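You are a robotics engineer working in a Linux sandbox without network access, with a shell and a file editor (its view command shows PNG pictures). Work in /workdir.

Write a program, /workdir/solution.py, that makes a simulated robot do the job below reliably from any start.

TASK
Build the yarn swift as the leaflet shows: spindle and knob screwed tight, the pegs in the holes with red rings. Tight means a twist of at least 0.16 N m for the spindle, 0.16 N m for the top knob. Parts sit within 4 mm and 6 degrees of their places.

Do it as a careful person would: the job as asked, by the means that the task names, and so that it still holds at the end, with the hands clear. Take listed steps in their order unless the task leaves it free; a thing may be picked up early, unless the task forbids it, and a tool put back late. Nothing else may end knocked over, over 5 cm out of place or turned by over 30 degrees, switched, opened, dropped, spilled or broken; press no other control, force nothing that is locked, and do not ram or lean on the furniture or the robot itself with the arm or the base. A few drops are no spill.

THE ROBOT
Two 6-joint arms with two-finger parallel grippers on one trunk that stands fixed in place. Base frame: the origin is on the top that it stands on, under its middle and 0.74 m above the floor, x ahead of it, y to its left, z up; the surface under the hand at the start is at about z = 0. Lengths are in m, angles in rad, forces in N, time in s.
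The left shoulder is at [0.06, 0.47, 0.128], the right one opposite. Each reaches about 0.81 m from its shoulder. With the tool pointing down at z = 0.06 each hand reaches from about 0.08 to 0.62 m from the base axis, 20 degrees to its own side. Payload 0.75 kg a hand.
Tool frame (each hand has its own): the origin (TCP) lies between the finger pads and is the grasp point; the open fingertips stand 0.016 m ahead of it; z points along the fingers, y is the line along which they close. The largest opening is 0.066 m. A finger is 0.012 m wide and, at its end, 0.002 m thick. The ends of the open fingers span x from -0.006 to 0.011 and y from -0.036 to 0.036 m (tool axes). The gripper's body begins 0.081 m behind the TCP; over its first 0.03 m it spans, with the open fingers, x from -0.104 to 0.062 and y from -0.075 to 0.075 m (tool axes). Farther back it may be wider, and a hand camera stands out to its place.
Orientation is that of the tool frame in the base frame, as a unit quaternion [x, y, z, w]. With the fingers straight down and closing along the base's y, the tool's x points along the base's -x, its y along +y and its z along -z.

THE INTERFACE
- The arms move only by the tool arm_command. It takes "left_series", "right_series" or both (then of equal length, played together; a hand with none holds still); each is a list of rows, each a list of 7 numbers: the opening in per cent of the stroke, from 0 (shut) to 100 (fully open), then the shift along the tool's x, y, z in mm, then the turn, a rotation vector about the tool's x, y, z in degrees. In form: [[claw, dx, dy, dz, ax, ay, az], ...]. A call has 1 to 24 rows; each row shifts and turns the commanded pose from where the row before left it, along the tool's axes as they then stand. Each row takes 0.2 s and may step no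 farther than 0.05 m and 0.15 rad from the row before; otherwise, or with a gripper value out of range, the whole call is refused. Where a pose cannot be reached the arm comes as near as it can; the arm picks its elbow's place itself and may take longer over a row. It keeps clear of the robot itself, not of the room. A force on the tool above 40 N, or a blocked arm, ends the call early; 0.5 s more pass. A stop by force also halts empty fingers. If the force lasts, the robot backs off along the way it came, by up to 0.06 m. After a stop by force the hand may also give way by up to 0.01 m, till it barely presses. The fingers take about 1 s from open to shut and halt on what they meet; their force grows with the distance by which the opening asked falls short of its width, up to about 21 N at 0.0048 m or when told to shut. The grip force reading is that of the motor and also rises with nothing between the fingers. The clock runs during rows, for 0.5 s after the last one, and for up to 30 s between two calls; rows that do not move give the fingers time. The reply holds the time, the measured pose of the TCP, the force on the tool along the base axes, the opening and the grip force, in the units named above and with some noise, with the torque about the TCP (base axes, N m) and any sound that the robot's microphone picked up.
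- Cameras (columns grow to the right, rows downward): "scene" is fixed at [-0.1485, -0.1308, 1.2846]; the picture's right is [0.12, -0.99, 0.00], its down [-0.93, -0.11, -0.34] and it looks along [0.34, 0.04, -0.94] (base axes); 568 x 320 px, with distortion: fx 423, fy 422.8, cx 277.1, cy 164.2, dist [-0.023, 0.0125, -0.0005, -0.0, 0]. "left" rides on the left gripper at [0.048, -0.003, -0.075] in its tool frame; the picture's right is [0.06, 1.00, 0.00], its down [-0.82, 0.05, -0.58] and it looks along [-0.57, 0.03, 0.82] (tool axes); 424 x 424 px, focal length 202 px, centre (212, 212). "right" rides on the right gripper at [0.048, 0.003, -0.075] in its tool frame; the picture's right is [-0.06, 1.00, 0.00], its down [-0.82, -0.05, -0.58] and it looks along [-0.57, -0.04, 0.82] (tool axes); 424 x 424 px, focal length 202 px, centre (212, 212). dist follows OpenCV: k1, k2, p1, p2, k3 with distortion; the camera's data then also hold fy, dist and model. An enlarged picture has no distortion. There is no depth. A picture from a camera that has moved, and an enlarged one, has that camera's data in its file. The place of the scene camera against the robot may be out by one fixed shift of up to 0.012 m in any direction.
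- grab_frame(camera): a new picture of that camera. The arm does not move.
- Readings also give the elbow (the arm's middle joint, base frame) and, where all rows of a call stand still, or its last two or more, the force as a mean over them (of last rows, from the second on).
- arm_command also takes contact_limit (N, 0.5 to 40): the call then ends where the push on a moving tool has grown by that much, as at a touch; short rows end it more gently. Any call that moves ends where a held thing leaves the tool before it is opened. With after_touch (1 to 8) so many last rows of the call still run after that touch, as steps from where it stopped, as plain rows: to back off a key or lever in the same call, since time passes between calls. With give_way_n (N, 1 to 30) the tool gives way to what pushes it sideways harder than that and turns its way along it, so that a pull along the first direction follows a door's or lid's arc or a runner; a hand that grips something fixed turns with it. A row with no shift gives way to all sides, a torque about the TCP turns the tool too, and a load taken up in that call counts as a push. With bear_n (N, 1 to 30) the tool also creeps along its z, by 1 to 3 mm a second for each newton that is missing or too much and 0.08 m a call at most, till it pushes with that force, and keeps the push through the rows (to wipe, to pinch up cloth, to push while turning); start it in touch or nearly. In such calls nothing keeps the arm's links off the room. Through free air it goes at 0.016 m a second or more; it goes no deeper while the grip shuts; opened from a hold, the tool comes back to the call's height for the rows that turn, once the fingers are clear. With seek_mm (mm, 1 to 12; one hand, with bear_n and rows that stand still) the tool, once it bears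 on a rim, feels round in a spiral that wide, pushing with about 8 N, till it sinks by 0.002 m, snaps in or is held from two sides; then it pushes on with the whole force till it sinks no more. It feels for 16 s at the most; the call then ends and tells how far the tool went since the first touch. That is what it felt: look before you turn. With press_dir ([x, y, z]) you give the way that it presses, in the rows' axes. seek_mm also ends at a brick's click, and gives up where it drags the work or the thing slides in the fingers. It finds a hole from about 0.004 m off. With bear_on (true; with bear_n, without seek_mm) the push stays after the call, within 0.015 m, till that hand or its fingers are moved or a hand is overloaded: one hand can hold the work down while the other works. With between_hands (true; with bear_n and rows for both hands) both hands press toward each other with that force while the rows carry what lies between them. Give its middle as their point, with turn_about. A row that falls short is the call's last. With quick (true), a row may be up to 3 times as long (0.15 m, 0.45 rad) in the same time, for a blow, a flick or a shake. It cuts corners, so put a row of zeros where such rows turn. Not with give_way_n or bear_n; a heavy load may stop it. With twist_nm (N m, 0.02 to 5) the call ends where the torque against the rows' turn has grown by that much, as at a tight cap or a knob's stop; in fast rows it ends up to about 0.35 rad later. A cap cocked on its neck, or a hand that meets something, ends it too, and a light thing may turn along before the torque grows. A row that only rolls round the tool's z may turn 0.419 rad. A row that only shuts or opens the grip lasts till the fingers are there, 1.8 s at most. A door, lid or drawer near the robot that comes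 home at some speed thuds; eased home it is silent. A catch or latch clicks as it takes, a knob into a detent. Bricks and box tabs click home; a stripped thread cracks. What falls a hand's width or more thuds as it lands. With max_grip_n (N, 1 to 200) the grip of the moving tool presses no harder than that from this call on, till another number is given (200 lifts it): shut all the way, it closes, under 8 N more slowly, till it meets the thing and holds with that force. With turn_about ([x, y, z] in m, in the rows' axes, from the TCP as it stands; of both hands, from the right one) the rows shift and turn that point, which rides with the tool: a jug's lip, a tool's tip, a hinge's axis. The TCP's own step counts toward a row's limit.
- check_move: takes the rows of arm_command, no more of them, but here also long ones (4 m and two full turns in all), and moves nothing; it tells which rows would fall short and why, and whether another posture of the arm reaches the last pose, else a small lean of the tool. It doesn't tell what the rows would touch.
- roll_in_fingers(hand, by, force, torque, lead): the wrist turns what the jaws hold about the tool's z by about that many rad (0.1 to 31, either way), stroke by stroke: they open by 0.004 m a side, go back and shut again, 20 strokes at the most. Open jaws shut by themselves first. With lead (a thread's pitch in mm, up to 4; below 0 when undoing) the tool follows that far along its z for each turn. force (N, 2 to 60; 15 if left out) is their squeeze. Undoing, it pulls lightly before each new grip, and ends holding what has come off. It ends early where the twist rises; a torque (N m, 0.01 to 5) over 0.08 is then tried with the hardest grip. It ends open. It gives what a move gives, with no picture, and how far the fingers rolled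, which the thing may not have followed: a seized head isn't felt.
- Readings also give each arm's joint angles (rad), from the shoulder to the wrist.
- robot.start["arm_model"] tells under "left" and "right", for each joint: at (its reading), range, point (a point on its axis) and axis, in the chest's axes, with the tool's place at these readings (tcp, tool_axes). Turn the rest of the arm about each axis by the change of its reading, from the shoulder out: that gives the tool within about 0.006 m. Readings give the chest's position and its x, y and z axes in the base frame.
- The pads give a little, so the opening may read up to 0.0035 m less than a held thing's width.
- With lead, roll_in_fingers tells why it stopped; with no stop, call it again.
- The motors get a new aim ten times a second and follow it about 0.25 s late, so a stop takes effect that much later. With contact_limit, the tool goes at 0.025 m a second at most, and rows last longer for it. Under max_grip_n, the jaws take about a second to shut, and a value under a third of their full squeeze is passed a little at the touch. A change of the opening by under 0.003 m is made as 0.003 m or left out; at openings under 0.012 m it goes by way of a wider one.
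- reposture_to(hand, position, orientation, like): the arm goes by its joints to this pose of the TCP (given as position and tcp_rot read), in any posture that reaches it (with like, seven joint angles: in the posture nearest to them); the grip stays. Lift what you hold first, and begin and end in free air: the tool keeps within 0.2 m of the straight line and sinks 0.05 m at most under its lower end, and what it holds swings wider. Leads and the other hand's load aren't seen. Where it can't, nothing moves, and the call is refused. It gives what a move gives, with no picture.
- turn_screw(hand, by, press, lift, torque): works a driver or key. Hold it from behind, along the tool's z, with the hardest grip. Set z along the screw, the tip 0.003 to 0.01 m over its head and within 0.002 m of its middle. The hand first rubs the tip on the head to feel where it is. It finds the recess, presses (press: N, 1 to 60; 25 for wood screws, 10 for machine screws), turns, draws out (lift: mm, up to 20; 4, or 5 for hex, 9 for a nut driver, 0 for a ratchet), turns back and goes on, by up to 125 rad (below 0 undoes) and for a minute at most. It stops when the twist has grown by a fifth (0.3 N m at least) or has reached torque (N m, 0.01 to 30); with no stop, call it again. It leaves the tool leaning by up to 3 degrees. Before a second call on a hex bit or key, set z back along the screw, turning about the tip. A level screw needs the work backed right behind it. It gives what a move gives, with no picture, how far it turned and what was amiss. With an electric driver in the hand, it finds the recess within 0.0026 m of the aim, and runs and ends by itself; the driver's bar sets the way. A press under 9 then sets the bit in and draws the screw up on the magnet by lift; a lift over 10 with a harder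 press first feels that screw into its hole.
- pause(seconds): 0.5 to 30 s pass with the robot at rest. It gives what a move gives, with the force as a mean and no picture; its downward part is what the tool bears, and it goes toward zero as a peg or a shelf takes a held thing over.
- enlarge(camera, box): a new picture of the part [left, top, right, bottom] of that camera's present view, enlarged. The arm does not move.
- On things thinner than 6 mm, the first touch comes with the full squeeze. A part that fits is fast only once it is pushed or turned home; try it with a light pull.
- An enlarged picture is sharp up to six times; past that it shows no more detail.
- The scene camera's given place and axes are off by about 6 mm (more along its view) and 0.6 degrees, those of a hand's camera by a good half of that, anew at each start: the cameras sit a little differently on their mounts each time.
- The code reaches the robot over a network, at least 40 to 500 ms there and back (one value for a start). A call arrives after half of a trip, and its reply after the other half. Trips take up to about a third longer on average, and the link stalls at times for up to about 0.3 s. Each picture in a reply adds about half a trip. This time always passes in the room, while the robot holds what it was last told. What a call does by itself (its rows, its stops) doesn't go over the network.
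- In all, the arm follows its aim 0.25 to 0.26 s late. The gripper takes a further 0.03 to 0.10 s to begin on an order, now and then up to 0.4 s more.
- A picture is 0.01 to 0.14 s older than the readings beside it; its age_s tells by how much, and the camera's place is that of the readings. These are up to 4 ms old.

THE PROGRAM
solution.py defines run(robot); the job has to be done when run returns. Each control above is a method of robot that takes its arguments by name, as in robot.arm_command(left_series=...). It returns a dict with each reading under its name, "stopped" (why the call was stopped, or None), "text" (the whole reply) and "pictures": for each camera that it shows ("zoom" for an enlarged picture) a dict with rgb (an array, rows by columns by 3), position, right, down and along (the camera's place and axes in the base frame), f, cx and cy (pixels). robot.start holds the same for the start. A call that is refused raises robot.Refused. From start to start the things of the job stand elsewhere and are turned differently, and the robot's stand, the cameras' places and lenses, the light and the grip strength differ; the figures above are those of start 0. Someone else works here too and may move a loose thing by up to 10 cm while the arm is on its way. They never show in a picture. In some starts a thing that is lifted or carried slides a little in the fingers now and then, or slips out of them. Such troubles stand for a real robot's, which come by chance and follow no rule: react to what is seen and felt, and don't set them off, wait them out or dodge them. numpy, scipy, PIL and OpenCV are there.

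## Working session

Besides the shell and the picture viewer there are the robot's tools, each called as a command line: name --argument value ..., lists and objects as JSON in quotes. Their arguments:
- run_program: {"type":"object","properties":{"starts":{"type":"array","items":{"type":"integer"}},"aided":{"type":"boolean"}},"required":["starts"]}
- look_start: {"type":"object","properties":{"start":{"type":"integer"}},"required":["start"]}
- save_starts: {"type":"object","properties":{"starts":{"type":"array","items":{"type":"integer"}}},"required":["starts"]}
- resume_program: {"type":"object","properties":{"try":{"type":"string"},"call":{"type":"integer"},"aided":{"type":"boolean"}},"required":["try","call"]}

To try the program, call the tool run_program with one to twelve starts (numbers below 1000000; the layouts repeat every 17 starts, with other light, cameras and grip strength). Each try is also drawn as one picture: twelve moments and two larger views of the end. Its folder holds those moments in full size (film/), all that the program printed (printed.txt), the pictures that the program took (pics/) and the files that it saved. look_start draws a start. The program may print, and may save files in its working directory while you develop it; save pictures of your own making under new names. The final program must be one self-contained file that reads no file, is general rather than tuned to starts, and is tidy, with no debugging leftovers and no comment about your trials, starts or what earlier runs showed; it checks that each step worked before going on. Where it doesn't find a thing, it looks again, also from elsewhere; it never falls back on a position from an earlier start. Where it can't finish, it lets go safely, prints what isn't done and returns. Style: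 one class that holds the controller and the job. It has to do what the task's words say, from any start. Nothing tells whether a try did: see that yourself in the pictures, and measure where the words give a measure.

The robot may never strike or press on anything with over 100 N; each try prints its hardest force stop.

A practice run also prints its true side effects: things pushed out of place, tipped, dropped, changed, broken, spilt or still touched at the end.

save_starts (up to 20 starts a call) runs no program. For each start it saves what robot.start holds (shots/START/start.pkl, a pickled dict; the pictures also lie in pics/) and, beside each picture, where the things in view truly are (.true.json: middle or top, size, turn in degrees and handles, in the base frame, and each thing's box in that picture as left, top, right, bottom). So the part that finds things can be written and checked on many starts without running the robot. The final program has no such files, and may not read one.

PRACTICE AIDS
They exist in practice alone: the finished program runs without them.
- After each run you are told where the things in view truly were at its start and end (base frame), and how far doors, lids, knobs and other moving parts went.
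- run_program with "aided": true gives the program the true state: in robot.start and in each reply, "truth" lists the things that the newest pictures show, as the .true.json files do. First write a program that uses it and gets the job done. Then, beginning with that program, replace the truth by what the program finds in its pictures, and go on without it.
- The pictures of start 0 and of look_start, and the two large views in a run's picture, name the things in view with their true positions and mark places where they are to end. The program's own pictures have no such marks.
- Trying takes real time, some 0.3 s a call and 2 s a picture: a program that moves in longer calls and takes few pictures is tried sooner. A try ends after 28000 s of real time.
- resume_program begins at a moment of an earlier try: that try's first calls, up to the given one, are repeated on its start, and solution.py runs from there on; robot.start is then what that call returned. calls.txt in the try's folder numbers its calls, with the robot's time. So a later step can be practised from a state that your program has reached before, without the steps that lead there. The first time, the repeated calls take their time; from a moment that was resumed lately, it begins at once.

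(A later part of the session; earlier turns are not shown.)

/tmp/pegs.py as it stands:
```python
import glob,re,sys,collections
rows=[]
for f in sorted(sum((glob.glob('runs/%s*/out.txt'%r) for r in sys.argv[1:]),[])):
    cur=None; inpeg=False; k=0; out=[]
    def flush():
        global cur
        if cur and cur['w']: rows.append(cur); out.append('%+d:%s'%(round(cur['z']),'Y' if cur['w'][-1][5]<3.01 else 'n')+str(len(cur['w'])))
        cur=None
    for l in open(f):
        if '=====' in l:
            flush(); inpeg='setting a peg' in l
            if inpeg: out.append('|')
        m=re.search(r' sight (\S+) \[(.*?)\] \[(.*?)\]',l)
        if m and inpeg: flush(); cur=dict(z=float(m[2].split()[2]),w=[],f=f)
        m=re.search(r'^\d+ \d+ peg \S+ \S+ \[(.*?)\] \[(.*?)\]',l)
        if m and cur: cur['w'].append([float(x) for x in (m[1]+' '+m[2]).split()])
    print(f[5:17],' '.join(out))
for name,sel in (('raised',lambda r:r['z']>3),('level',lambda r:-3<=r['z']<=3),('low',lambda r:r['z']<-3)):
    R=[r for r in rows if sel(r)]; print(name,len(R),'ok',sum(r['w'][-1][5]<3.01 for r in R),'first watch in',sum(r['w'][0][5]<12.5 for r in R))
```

View /workdir/view/a.png

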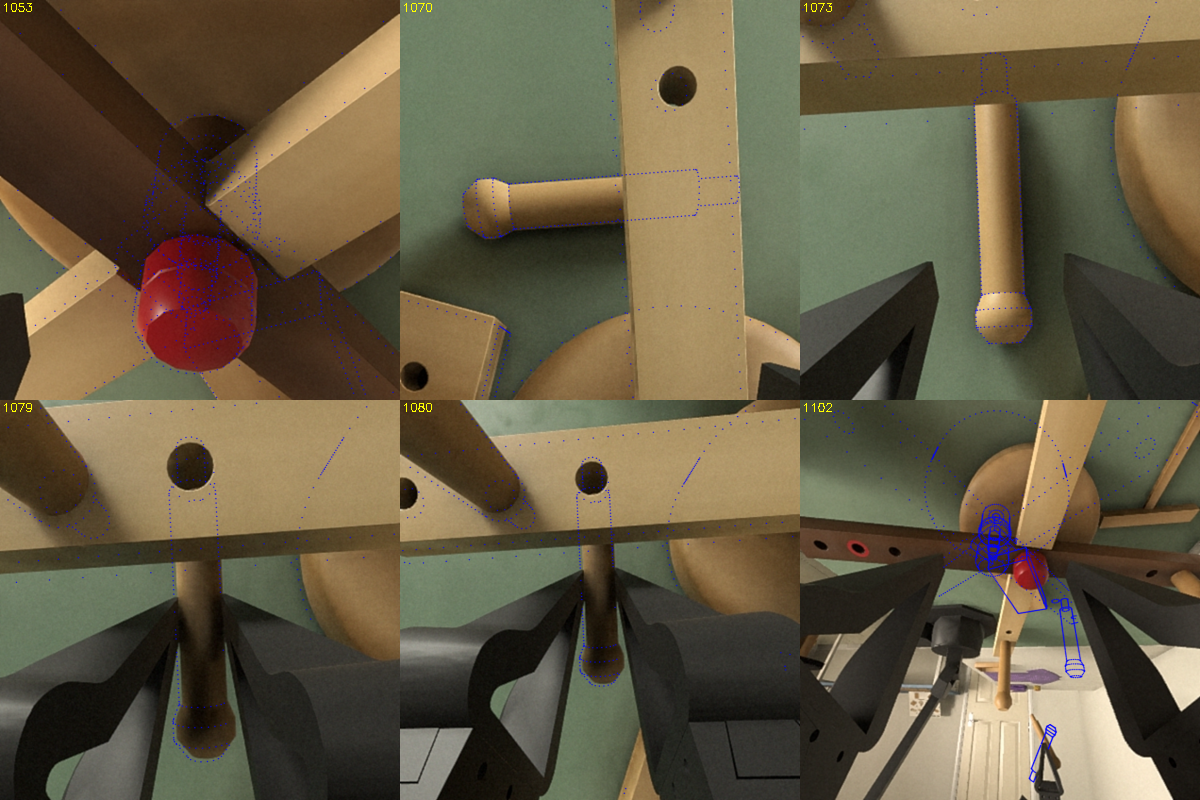

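```bash
cd /workdir && sed -n '/^def fit(/,/^def grade/p' src/c_*.py | head -80; cat > /tmp/pegs2.py <<'EOF'
import glob,re,sys
V=lambda x:[float(v) for m in re.findall(r'\[(.*?)\]',x) for v in m.split()]
for f in sorted(sum((glob.glob('runs/%s*/out.txt'%r) for r in sys.argv[1:]),[])):
    gap=0; cur=None
    def flush():
        global cur
        if cur and cur[2] and cur[1]<17: print(f[5:17],cur[0],'Y' if cur[2][-1][5]<3.01 else 'n',' '.join('(%.1f,%.1f,%.0f)'%tuple(w[3:6]) for w in cur[2]))
        cur=None
    for l in open(f):
        if ' gap peg' in l: flush(); gap=float(l.split()[-1])
        if '=====' in l: flush()
        if re.match(r'\d+ \d+ sight',l): flush(); cur=[l.split()[0],gap,[]]
        if re.match(r'\d+ \d+ peg ',l) and cur: cur[2].append(V(l))
EOF
python3 /tmp/pegs2.py 046 044 042 038 036 035 034 033; python3 /tmp/pegs.py 046 | tail -16; grep -B3 "get to its goal" runs/046_start1{76,86}/out.txt | cut -c1-140
```

```text
def fit(pictures, shape, pose, spread, reach=3 * MM, blocks=(), frame=None):
    """Move the shape till its edges lie on those of the pictures. Returns its pose and how well they do (0 to 1).

    spread tells how far it may shift along and turn about the axes of frame (else upright ones in its middle)."""
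    frame = shift(*carry(pose, shape.middle)) if frame is None else frame
    first, values, quality = pose, np.zeros(6), 0.0
    spread = np.asarray(spread, float)
    for index, width in enumerate(np.r_[np.geomspace(reach, 0.3 * MM, 10), 0.3 * MM, 0.3 * MM]):
        if index % 4 == 0:
            outlines = [(picture, *outline(picture, shape, pose, blocks)) for picture in pictures]
        normal, pull, found = np.eye(6), -values, []
        for picture, points, tangents in outlines:
            if len(points) < 5:
                continue
            places, depth, normals = drawn(picture, pose, points, tangents)
            pixels = np.maximum(width * picture.f / depth, 0.8)
            offsets, weights = nearest_edges(picture, places, normals, pixels)
            across = np.c_[normals, -(normals * (places - picture.centre)).sum(1) / picture.f]
            across = across * (picture.f / depth)[:, None] @ picture.camera[:3, :3].T @ frame[:3, :3]
            slopes = np.c_[across, np.cross(carry(invert(frame) @ pose, points), across)] * spread
            scaled = slopes.T * weights / pixels**2 * min(1, 60 / len(points))
            normal, pull = normal + scaled @ slopes, pull + scaled @ offsets
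            found.append(weights)
        if not found:
            return first, 0.0
        values = values + np.linalg.solve(normal, pull)
        pose = frame @ nudge(values * spread) @ invert(frame) @ first
        quality = np.concatenate(found).sum() / (sum(map(len, found)) + 10)
    return pose, quality


def best_fit(pictures, shape, poses, spread, reaches, blocks=(), frame=None):
    """The best of the fits from each of the poses, with each of the reaches (mm); near ties go to the earlier one."""
    fits = [fit(pictures, shape, pose, spread, reach * MM, blocks, frame) for pose in poses for reach in reaches]
    return next(item for item in fits if item[1] >= max(quality for _, quality in fits) - 0.005)


COLOURS = ("unknown", "table", "white", "pale", "brown", "red")
DIM, FAIR, CLEAR, PLAIN = 0.25, 0.36, 0.56, 0.7  # grades for how well a part is seen
CLOSE_UP_GRADES = {"rack": FAIR, "spindle": FAIR}
CELL = 4 * MM
LEVELS = np.array([4, 9, 15, 21, 27, 38, 48, 62, 78, 96]) * MM


def table_tone(pictures):
    """The table's colour in the pictures of one camera."""
    spots = np.array(list(itertools.product(np.linspace(0.1, 0.45, 15), np.linspace(-0.55, 0.3, 30), [0])))
    tones = [sample(item.tone, project(item, spots[in_view(item, spots)])[0]) for item in pictures
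             if in_view(item, spots).any()]
    tones = np.vstack(tones)
    redness = tones[:, 0] - tones[:, 1]
    return np.median(tones[redness < np.quantile(redness, 0.2) + 0.06], 0)


def colours(tone, table):
    """For each pixel its index in COLOURS."""
    glaring = tone[..., 0] > np.log(246 + 25)  # its red is cut off
    tone = np.log(np.exp(tone) - 21) - np.log(np.exp(table) - 21)
    light, red, blue = tone[..., 1], tone[..., 0] - tone[..., 1], tone[..., 2] - tone[..., 1]
    rules = {"red": red > 0.65,
             "brown": (red > 0.25) & (blue + 1.5 * red > 0.4 + 0.15 * np.maximum(light + 0.4, 0)),
             "pale": ((red > 0.2) | glaring) & (blue < -0.03),
             "unknown": light < np.where(red < 0.06, -1.1, -0.55),
             "table": (red < 0.07) & ~glaring}
    return np.select(list(rules.values()), [COLOURS.index(name) for name in rules], COLOURS.index("white"))


def vote(pictures, low, counts):
    """For a grid of points over the table: how often the pictures show each colour there."""
    axes = [start + CELL * np.arange(count) for start, count in zip(low, counts)] + [LEVELS]
    points = np.stack(np.meshgrid(*axes, indexing="ij"), -1)
    votes = np.zeros((points.size // 3, len(COLOURS)), np.float32)
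    for picture in pictures:
        places, depth = project(picture, points.reshape(-1, 3))
        seen = np.flatnonzero((np.abs(places - len(picture.rgb) / 2).max(1) < len(picture.rgb) / 2 - 1) & (depth < 0.7))
        across, down = np.rint(places[seen]).astype(int).T
        votes[seen, colours(picture.tone, picture.table)[down, across]] += np.minimum(1, (0.3 / depth[seen])**2)
    return Record(low=np.array(low), votes=votes.reshape(points.shape[:3] + (-1,)))


034_start75/ 865 Y (1.4,0.1,16) (0.5,0.3,9) (-0.2,-0.6,4) (0.3,0.4,-0)
034_start76/ 878 Y (0.2,-0.4,10) (0.2,0.3,0)
034_start81/ 895 Y (-0.0,-0.5,9) (0.4,-0.8,0)
046_start184 1044 Y (0.1,-0.8,7) (-0.1,-0.5,1)
046_start185 989 Y (-0.6,0.9,16) (-0.9,0.4,10) (-0.5,0.4,0)
046_start186 968 n (-0.1,0.8,16) (0.1,1.0,16) (1.9,-0.4,16)
046_start186 981 n (0.5,0.2,16) (-0.5,0.2,16) (0.9,-3.8,16)
046_start186 994 n (0.2,1.1,15) (2.2,-2.2,15) (-0.0,-3.2,16)
046_start186 1007 n (0.2,1.4,15) (0.4,0.5,16) (0.3,0.8,16)
046_start186 1020 n (0.3,0.3,16) (0.6,-1.8,16) (0.9,-2.4,16)
046_start171 | +1:Y3 | +2:Y3 | -1:Y2 | +3:n3 +0:Y3
046_start173 | +1:Y3 | +0:Y3 | | | | | -4:n3 -1:Y3 | | | +2:Y2
046_start174 | +0:Y2 | | -1:Y3 | +1:Y4 | +6:Y2
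046_start175 | +0:Y2 | +0:Y2 | | -2:Y2 | +2:Y3
046_start176 | | +1:Y2 | | | +2:Y3 | +0:Y4 | +4:Y3
046_start177 | +0:Y2 | +1:Y2 | -1:Y2 | | +4:Y3
046_start178 | +0:Y3 | +1:Y2 | | -1:Y3 | +4:Y3
046_start180 | +1:Y3 | +2:n3 +2:Y2 | +0:Y2 | +6:n3 +5:Y4
046_start183 | -1:Y2 | +0:Y2 | +0:Y2 | -2:Y2
046_start184 | +1:Y4 | +0:Y2 | -2:Y2 | | | | +7:Y2
046_start185 | | | +0:Y3 | +2:Y2 | | +0:Y2 | -2:n1 | | +8:Y3
046_start186 | | +2:Y3 | | | +2:Y3 | +0:Y3 | +2:n3 +1:n3 +3:n3 -7:n3 +1:n3 | | | | | | | |
raised 10 ok 7 first watch in 2
level 45 ok 40 first watch in 22
low 2 ok 0 first watch in 0
runs/046_start176/out.txt-842 2084 reached [-1.91  0.45  0.18]
runs/046_start176/out.txt-843 2085 gap peg 14.399999999999999
runs/046_start176/out.txt-849 2096 in hand peg 0.65 [ 2.85  0.29 -4.22  0.37 -1.11  0.03]
runs/046_start176/out.txt:849 2096 TROUBLE the left arm can't get to its goal
--
runs/046_start186/out.txt-837 2124 check peg 0.74 [-0.45  0.17 -0.88] 0.5
runs/046_start186/out.txt-837 2124 CHAOS empty hands
runs/046_start186/out.txt-837 2124 relay peg [ 0.15 -0.01  0.  ] right right
runs/046_start186/out.txt:839 2137 TROUBLE the right arm can't get to its goal
```

```bash
cd /workdir; ls; wc -l src/*.py; cat src/g_handle.py
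```

```text
dev
pics
runs
shots
solution.py
src
start0
tools
view
   188 src/a_geometry.py
   184 src/b_shapes.py
    62 src/c_vision.py
    98 src/c_x.py
   236 src/c_y.py
   433 src/d_motion.py
   166 src/e_find.py
   250 src/f_plan.py
   129 src/g_handle.py
   518 src/h_job.py
    66 src/i_run.py
  2330 total

    # ---- handling

    def last_look(self, hand, thing):
        """The thing's pose as this hand's camera sees it now."""
        picture = self.photograph(hand, carry(thing.pose, thing.shape.middle), min(thing.shape.size, 0.06) + 0.012)
        pose, score = grade([picture], thing.shape, thing.pose, self.blocks_of([thing]), 3)
        self.note("last look", thing.name, round(score, 2), step_of(invert(thing.pose) @ pose) / ([MM] * 3 + [DEG] * 3))
        if score < DIM:
            raise Trouble(f"the {thing.name} is no longer where it was")
        return pose

    def reach_in(self, hand, tool):
        """Bring the open fingers to the pose tool, along its z axis."""
        self.land(hand, tool @ shift(0, 0, -34 * MM), FINGERTIP, -tool[:3, 2])
        self.advance(hand, tool)

    def advance(self, hand, tool):
        ahead = tool[:3, 2]
        for _ in range(3):
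            short = (tool - self.tool(hand))[:3, 3] @ ahead
            if abs(short) < 1.3 * MM or self.slide(hand, short * ahead, contact_limit=12):
                break
            if self.push(hand) > 9:
                self.relax(hand)
                break
        self.note("reached", (invert(tool) @ self.tool(hand))[:3, 3] / MM)
        if (tool - self.tool(hand))[:3, 3] @ ahead > 4 * MM:
            raise Trouble(f"the {hand} fingers met something")

    def close_on(self, hand, thing, pose, grip):
        """Shut the fingers on the thing at pose and check that they have it."""
        gap = self.gap(hand)
        self.set_gap(hand, 0)
        self.note("gap", thing.name, self.gap(hand) / MM)
        if not -4 * MM < self.gap(hand) - grip.width < 2.5 * MM:
            self.set_gap(hand, gap)
            raise Trouble(f"the {hand} fingers missed the {thing.name}")
        miss = (invert(self.tool(hand)) @ pose @ grip.tool)[:3, 3]
        self.held = {side: None if other is thing else other for side, other in self.held.items()}
        self.held[hand] = thing
        thing.grip, thing.in_tool, thing.rack = grip, shift(miss[0], 0, miss[2]) @ invert(grip.tool), None
        self.update(self.state)

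    def grasp(self, thing, plan, spin):
        hand, grip = plan.hand, plan.grip
        self.set_gap(hand, plan.gap)
        self.travel(hand, joints_for(hand, thing.pose @ spin @ grip.tool @ shift(0, 0, -STANDOFF)))
        pose = self.last_look(hand, thing) @ spin
        self.reach_in(hand, pose @ grip.tool)
        self.close_on(hand, thing, pose, grip)

    def back_off(self, hand, gap):
        """Open the fingers and draw them back."""
        self.relax(hand)
        self.held[hand] = None
        self.set_gap(hand, gap)
        self.slide(hand, -STANDOFF * self.tool(hand)[:3, 2], 10 * MM)

    def inspect(self, hand):
        """Measure how the thing lies in the fingers. One that has swung round counts as held in a new way."""
        thing, best, quality = self.held[hand], None, 0.0
        spread = (4 * MM, MM, 4 * MM, 0.06 if thing.name == "peg" else 0.01, 0.08, 0.01)
        for slips, beyond in ((SLIPS, 0.01), (SWINGS, 0.035)):
            if quality < 0.5:
                radius = min(thing.shape.size, 0.05) + beyond
                picture = self.photograph(hand, carry(thing.pose, thing.shape.middle), radius)
                pads = picture.tool @ shift(0, 0, 8 * MM)
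                for x, z, pitch in slips:
                    slipped = pads @ shift(x * MM, 0, z * MM) @ turn("y", pitch * DEG)
                    guess = slipped @ shift(0, 0, -8 * MM) @ thing.in_tool
                    pose, score = fit([picture], thing.shape, guess, spread, frame=pads)
                    if score > quality + 0.03:
                        best, quality = invert(picture.tool) @ pose, score
                    if quality > PLAIN:
                        break
        if quality < FAIR:
            raise Trouble(f"the {thing.name} can't be made out in the fingers")
        slip = step_of(best @ thing.grip.tool)
        self.note("in hand", thing.name, round(quality, 2), slip / ([MM] * 3 + [DEG] * 3))
        thing.in_tool = best
        self.update(self.state)
        if abs(slip[4]) > 11 * DEG:
            final = thing.grip.final and thing.name not in SCREWS
            thing.grip = Record(width=thing.grip.width, final=final, cost=0.0, tool=invert(best))
            raise Trouble(f"the {thing.name} swung round in the fingers")

    def pick_up(self, thing, pick):
        rise = min(self.headroom(thing), 35 * MM)
        self.grasp(thing, pick, pick.spin)
        self.slide(pick.hand, rise * UP)
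        self.inspect(pick.hand)

    def hand_over(self, thing, way):
        giver, taker = way.pick.hand, way.put.hand
        self.travel(giver, way.meeting.q)
        self.inspect(giver)
        self.grasp(thing, way.put, way.meeting.spin)
        self.back_off(giver, way.pick.grip.width + OPENING)
        self.park(giver)
        self.inspect(taker)

    def carry_along(self, thing, way):
        """Get the thing into the hand that is to put it down."""
        self.park(OTHER[way.pick.hand])
        if not self.holder(thing):
            self.pick_up(thing, way.pick)
        if way.meeting:
            self.hand_over(thing, way)

    def holder(self, thing):
        return next((hand for hand in SIDES if self.held[hand] is thing), None)

    def lower(self, hand, level, press=4 * MM):
        """Lower the held thing till it bears on something. Returns how far its origin then is above level."""
        while True:
            high = self.held[hand].pose[2, 3] - level
            lag = (self.tool(hand) - forward(hand, self.aim[hand]))[2, 3]
            bears = lag > press and self.push(hand) > 4 or lag > 0 and self.push(hand) > 14 or lag > 16 * MM
            if bears or high < -8 * MM or self.slide(hand, -max(press + 2 * MM - lag, 2.9 * MM) * UP, 3 * MM):
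                return high

    def put_down(self, hand, pose):
        thing = self.held[hand]
        tool = pose @ invert(thing.in_tool)
        self.travel(hand, joints_for(hand, shift(0, 0, 30 * MM) @ tool))
        self.trace(hand, [shift(0, 0, height * MM) @ tool for height in (24, 18, 12, 8)])
        self.lower(hand, pose[2, 3], 2.5 * MM)
        self.back_off(hand, thing.grip.width + OPENING)
```

```bash
cd /workdir; cat src/f_plan.py
```

```text
    # ---- planning

    def posture_cost(self, hand, tool):
        """How awkward the tool pose is for the arm; infinite out of its range."""
        q = self.within_range(hand, tool, 0.01)
        if q is None:
            return np.inf
        low, high = joint_range(hand) + self.offset[hand]
        cramped = 0.4 * np.exp(-np.minimum(q - low, high - q) / 0.08).sum() + np.exp((low[2] - q[2]) / 0.15)
        shunned = sum(np.exp(-((q - goal)**2).sum() / 0.2) for side, goal in self.mishaps if side == hand)
        return cramped + shunned + 0.1 * abs(q[3]) + 0.03 * abs(q[5])

    def best_grasp(self, hand, thing, pose, grip, rise, screwing=False, leeway=LEEWAYS[0]):
        """The best way for this hand to have this grip on the thing at pose and to lift it by rise, or None."""
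        opening, margin, leans = leeway
        pads, gap, options = grip.tool @ shift(0, 0, 8 * MM), grip.width + opening, []
        hold = invert(thing.in_tool) if self.held[hand] is thing and grip is thing.grip and not screwing else grip.tool
        for angle, lean in itertools.product(range(0, 360, 15 if thing.shape.round else 180), leans):
            spin = turn("z", angle * DEG) @ pads @ turn("x", lean * DEG) @ invert(pads)
            tool = pose @ spin @ hold
            cost = grip.cost + 0.5 * (1 + tool[2, 2])
            cost += max(self.posture_cost(hand, shift(0, 0, up) @ tool) for up in (0, rise))
            if screwing and cost < np.inf:
                cost += abs(joints_for(hand, tool)[5] + STROKE / 2)
            options.append((cost, spin, tool))
        floor = min(carry(pose, thing.shape.skin)[:, 2].min(), 5 * MM) - 6 * MM
        best, room = None, None
        for cost, spin, tool in sorted(options, key=lambda option: option[0]):
            if cost >= (best.cost if best else np.inf):
                break
            room = room or self.room_test(hand, gap, thing, floor)
            stations = [tool, shift(0, 0, rise) @ tool, *(tool @ shift(0, 0, -STANDOFF / part) for part in (1, 2))]
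            if screwing:
                rolls = np.linspace(-1, 1, 7) * STROKE / 2 - joints_for(hand, tool)[5]
                stations += [tool @ turn("z", roll) for roll in rolls]
            least = np.inf
            for station in stations:
                q = self.within_range(hand, station, 0.01) if least >= margin else None
                least = -1 if q is None else min(least, room(q))
            if least >= margin:
                tips = tool_balls(tool, gap)[:, :3]
                cost += 4 * MM / max(least, MM + least / 2) + 0.3 * (~self.is_bare(tips[tips[:, 2] < 13 * MM])).sum()
                if not best or cost < best.cost:
                    best = Record(cost=cost, hand=hand, grip=grip, spin=spin, gap=gap)
        return best

    def headroom(self, thing):
        """How far, up to 0.1 m, the thing can be lifted straight up."""
        skin, blocks = carry(thing.pose, thing.shape.skin), self.obstacles([thing])
        least = min(distances(blocks, skin).min() - 2 * MM, 10 * MM)
        rises = np.arange(10, 100, 5) * MM
        return next((rise for rise in rises if distances(blocks, skin + (rise + 5 * MM) * UP).min() < least), 0.1)

    def grip_choices(self, thing):
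        """Each hand with each of the thing's grips, and with the one that it has on it."""
        choices = list(itertools.product(SIDES, GRIPS[thing.name]))
        own = self.holder(thing) and all(grip is not thing.grip for _, grip in choices)
        return choices + [(self.holder(thing), thing.grip)] * bool(own)

    def grasps(self, thing, pose, leeway=LEEWAYS[0]):
        found = [self.best_grasp(hand, thing, pose, grip, 35 * MM, leeway=leeway)
                 for hand, grip in self.grip_choices(thing)]
        return sorted(filter(None, found), key=lambda grasp: grasp.cost)

    def picks(self, thing):
        """The grasps that the thing can be taken with, or the one that it is held with."""
        if self.holder(thing):
            return [Record(cost=0.0, hand=self.holder(thing), grip=thing.grip)]
        return next(filter(None, (self.grasps(thing, thing.pose, leeway) for leeway in LEEWAYS)), [])

    def puts(self, thing, pose):
        """The grasps with which the thing can be built in at pose."""
        found = [self.best_grasp(hand, thing, pose, grip, SEATS[thing.name].depth + HOVER, thing.name in SCREWS)
                 for hand, grip in self.grip_choices(thing) if grip.final]
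        return sorted(filter(None, found), key=lambda grasp: grasp.cost)

    def meeting(self, thing, pick, put):
        """Where one hand can pass the thing to the other: the giver's joint angles and the taker's spin, or None."""
        def sweep(tool, width):
            return np.vstack([tool_balls(tool, width)] + [tool_balls(tool @ shift(0, 0, -back), width + OPENING)
                                                          for back in (0, 0.015, 0.03, 0.05)])

        giving = sweep(pick.grip.tool, pick.grip.width)
        spins = [turn("z", spin * DEG) for spin in range(0, 360, 45 if thing.shape.round else 180)]
        spins = [(spin, ball_distance(giving, sweep(spin @ put.grip.tool, put.grip.width))) for spin in spins]
        spins = [(spin, room) for spin, room in spins if room > 2 * MM]
        random, options = np.random.default_rng(0), []
        for _ in range(1500 if spins else 0):
            point = random.uniform((0.22, -0.15, 0.17), (0.4, 0.15, 0.27))
            yaw, pitch, roll = random.uniform((-np.pi, 0, -np.pi), (np.pi, 1.6, np.pi))
            giver = pointing(point, yaw, pitch) @ turn("z", roll)
            cost = self.posture_cost(pick.hand, giver) + self.posture_cost(pick.hand, giver @ shift(0, 0, -STANDOFF))
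            for spin, room in spins if cost < np.inf else ():
                taker = giver @ invert(pick.grip.tool) @ spin @ put.grip.tool
                more = self.posture_cost(put.hand, taker) + self.posture_cost(put.hand, taker @ shift(0, 0, -STANDOFF))
                more += 4 * MM / room + giver[2, 2] + taker[2, 2] + 3 * point[2]
                options.append((cost + more, giver, taker, spin))
        blocks = self.obstacles([thing])
        for cost, giver, taker, spin in sorted(options, key=lambda option: option[0])[:40]:
            arms = [(hand, joints_for(hand, tool @ shift(0, 0, -back)))
                    for hand, tool in ((pick.hand, giver), (put.hand, taker)) for back in (0, STANDOFF)]
            first, second = (arm_balls(*arms[index], FULL_GAP)[0][-14:] for index in (0, 2))
            skin = carry(giver @ invert(pick.grip.tool), thing.shape.skin)
            rooms = [ball_distance(first, second), distances(blocks, skin).min(), skin[:, 2].min() - 0.03]
            rooms += [self.room_test(hand, FULL_GAP, thing)(q) for hand, q in arms]
            if cost < np.inf and min(rooms) > 0.025:
                return Record(q=arms[0][1], spin=spin)
        return None

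    def best_way(self, thing, picks, puts):
        """The best pair of a pick and a put, by one hand or with a handover, or None."""
        pairs = [(pick.cost + put.cost + 1.5 * (pick.hand != put.hand), pick, put) for pick in picks for put in puts
                 if pick.hand != put.hand and thing.name != "washer" or pick.hand == put.hand and pick.grip is put.grip]
        for index, (cost, pick, put) in enumerate(sorted(pairs, key=lambda pair: pair[0])):
            meeting = self.meeting(thing, pick, put) if pick.hand != put.hand and index < 30 else None
            if meeting or pick.hand == put.hand:
                return Record(cost=cost, pick=pick, put=put, meeting=meeting)
        return None

    def free_spots(self, thing, keep_off):
        """Poses in which the thing could lie on the bare table, the nearest first."""
        shape = thing.shape
        rest = resting(thing.name, *{"spindle": (14.5, 90), "peg": (9, 88)}.get(thing.name, (shape.middle[2] / MM,)))
        skin = carry(rest, shape.skin)
        round_it = np.vstack([skin + [x, y, 0] for x in (-0.02, 0, 0.02) for y in (-0.02, 0, 0.02)])
        blocks, spots = self.obstacles([thing]) + list(keep_off), []
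        ends = [self.foot.pose, self.foot.pose if self.holder(thing) else thing.pose]
        yaws = range(0, 1 if thing.name in ("washer", "knob") else 180, 15)
        for x, y, yaw in itertools.product(np.arange(0.14, 0.5, 0.02), np.arange(-0.56, 0.44, 0.02), yaws):
            place = shift(x, y, 0) @ turn("z", yaw * DEG)
            if self.is_bare(place[:3, 3]) and self.is_bare(carry(place, round_it)).all():
                room = distances(blocks, carry(place, skin)).min()
                if room > 0.025:
                    far = sum(np.linalg.norm((place - end)[:2, 3]) for end in ends)
                    spots.append((far + 0.008 / room, place @ rest))
        spots = sorted(spots, key=lambda spot: spot[0])
        while spots:
            yield spots[0][1]
            spots = [spot for spot in spots if np.linalg.norm(spot[1][:2] - spots[0][1][:2]) > 0.05]

    def aslant(self, thing, spot):
        """The flattest pose in which the held thing can be set on the spot to tip over there, and the way, or None."""
        hand, middle = self.holder(thing), thing.shape.middle
        place = shift(*carry(spot, middle)[:2], 0) @ turn("z", yaw_of(spot))
        leans = [(angle, 0) if thing.shape.round else (0, angle) for angle in range(-165, 181, 15)]
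        poses = [place @ leaning(thing.name, *lean) for lean in leans]
        for pose in sorted(poses, key=lambda pose: carry(pose, middle)[2]):
            height = carry(pose, middle)[2]
            put = height < 0.065 and self.best_grasp(hand, thing, pose, thing.grip, 35 * MM)
            if put:
                return pose, Record(cost=put.cost + 3 + 100 * height, pick=put, put=put, meeting=None)
        return spot, None

    def cross_yaw(self):
        """The way to lay the pale arm so that both arms lie clear and every part can be brought to its place."""
        arms = [self.parts["pale arm"], self.parts["dark arm"]]
        blocks, options = self.obstacles([self.foot, *self.parts.values()]), []
        for yaw in np.arange(0, 180, 4) * DEG:
            seats = [shift(*self.foot.pose[:3, 3]) @ turn("z", yaw) @ SEATS[arm.name].place for arm in arms]
            skin = np.vstack([carry(seat, arms[0].shape.skin) for seat in seats])
            room = min(distances(blocks, skin + height * UP).min() for height in (0, 0.03, 0.06))
            if room > 6 * MM:
                options.append((0.03 / min(room, 0.06), yaw, seats))
        best = (np.inf, None)
        for cost, yaw, seats in sorted(options, key=lambda option: option[0])[:30]:
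            with self.supposing(arms):
                for thing, seat in zip(arms, seats):
                    if cost < best[0]:
                        cost += self.effort(thing, seat)
                        thing.pose = seat
                if cost < best[0] and self.known(self.parts["knob"]):
                    cost += 0.5 * min([pick.cost for pick in self.picks(self.parts["knob"])] + [40])
                for seat, side in itertools.product(seats, (-1, 1)):
                    hole = seat @ shift(side * 0.15, 0, 0) @ SEATS["peg"].place
                    if cost < best[0]:
                        cost += 0.5 * min([put.cost for put in self.puts(self.pegs[0], hole)] + [40])
            best = min(best, (cost, yaw), key=lambda item: item[0])
        self.note("cross", best)
        if best[1] is None:
            raise Trouble("the arms have no room on the foot")
        return best[1]

    @contextlib.contextmanager
    def supposing(self, things, way=(0, 0, 0)):
        """Within this, the things are shifted by way and their poses may be changed on trial."""
        poses = [thing.pose for thing in things]
        for thing in things:
            thing.pose = shift(*way) @ thing.pose
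        try:
            yield
        finally:
            for thing, pose in zip(things, poses):
                thing.pose = pose

    def effort(self, thing, pose):
        """Roughly how hard it is to bring the thing to pose."""
        picks, puts = self.picks(thing) if self.known(thing) else [], self.puts(thing, pose)
        costs = [pick.cost + put.cost + 2.5 * (pick.hand != put.hand or pick.grip is not put.grip)
                 for pick in picks for put in puts]
        return min(costs + [put.cost + 20 for put in puts] + [100]) + 4 * (bool(picks) and self.headroom(thing) < 0.1)

    def can_screw(self, margin):
        """Whether the screws can be turned with the foot where it is, and anywhere within margin of that."""
        places = [shift(x, y, 0) @ self.foot.pose for x, y in margin * np.array([(-1, 0), (1, 0), (0, -1), (0, 1)])]

        def turns(hand, name):
            poses = [foot @ SEATS[name].place for foot in places]
            rise = SEATS[name].depth + HOVER
            return all(self.best_grasp(hand, self.parts[name], pose, GRIPS[name][0], rise, True) for pose in poses)

        return all(any(turns(hand, name) for hand in SIDES) for name in SCREWS if not self.parts[name].tight)

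    def best_press(self, group, way):
        """The best hand, and its pose with the shut fingertips on the first thing of the group, to drag that by way."""
        thing, ahead, options = group[0], unit(way), []
        for offset in PRESS_SPOTS.get(thing.name, np.zeros((1, 3))) @ thing.pose[:3, :3].T:
            line = carry(thing.pose, thing.shape.middle) + offset + np.outer(np.arange(60, -20, -1) * MM, UP)
            spot = line[(distances(thing.shape.blocks(thing.pose), line) < 0).argmax()]
            astray = np.linalg.norm(offset[:2] - ahead[:2] * max(offset @ ahead, 0))
            for hand, yaw, pitch in itertools.product(SIDES, range(0, 360, 30), (0, 20, 35, 50)):
                if astray < 0.02 + 0.04 * thing.shape.round:
                    tool = pointing(spot, yaw * DEG, pitch * DEG) @ shift(*-FINGERTIP)
                    cost = self.posture_cost(hand, tool) + self.posture_cost(hand, shift(*way) @ tool)
                    options.append((cost + 30 * astray + 0.02 * pitch, hand, tool))

        def clear(hand, tool, share):
            with self.supposing(group, share * way):
                qs = [self.within_range(hand, shift(*share * way + high * UP) @ tool) for high in (0, STANDOFF)]
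                return all(q is not None and self.room_test(hand, 0, thing, -0.01)(q) > 4 * MM for q in qs)

        return next(((hand, tool) for cost, hand, tool in sorted(options, key=lambda option: option[0])
                     if cost < np.inf and all(clear(hand, tool, share) for share in (0, 1, 0.5))), None)

    def best_drag(self, group, suits):
        """How to drag the group of things to the nearest place that suits: the hand, its pose and the way, or None."""
        blocks, own = self.obstacles(group), group[0].shape.blocks(group[0].pose)
        skin = np.vstack([carry(thing.pose, thing.shape.skin) for thing in group])
        least = min(distances(blocks, skin).min() - 3 * MM, 3 * MM)
        for length, angle in itertools.product((0.025, 0.04, 0.06, 0.09, 0.13, 0.2, 0.3), np.arange(0, 360, 15) * DEG):
            way = length * np.array([np.cos(angle + yaw_of(group[0].pose)), np.sin(angle + yaw_of(group[0].pose)), 0])
            swept = np.vstack([skin + share * way for share in np.linspace(0.2, 1, 5)])
            unseen = ~self.is_bare(swept) & (swept[:, 2] < 0.02) & (distances(own, swept) > 0.015)
            if distances(blocks, swept).min() > least and unseen.mean() < 0.03:
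                with self.supposing(group, way):
                    suited = suits()
                press = suited and self.best_press(group, way)
                if press:
                    return *press, way
        return None
```

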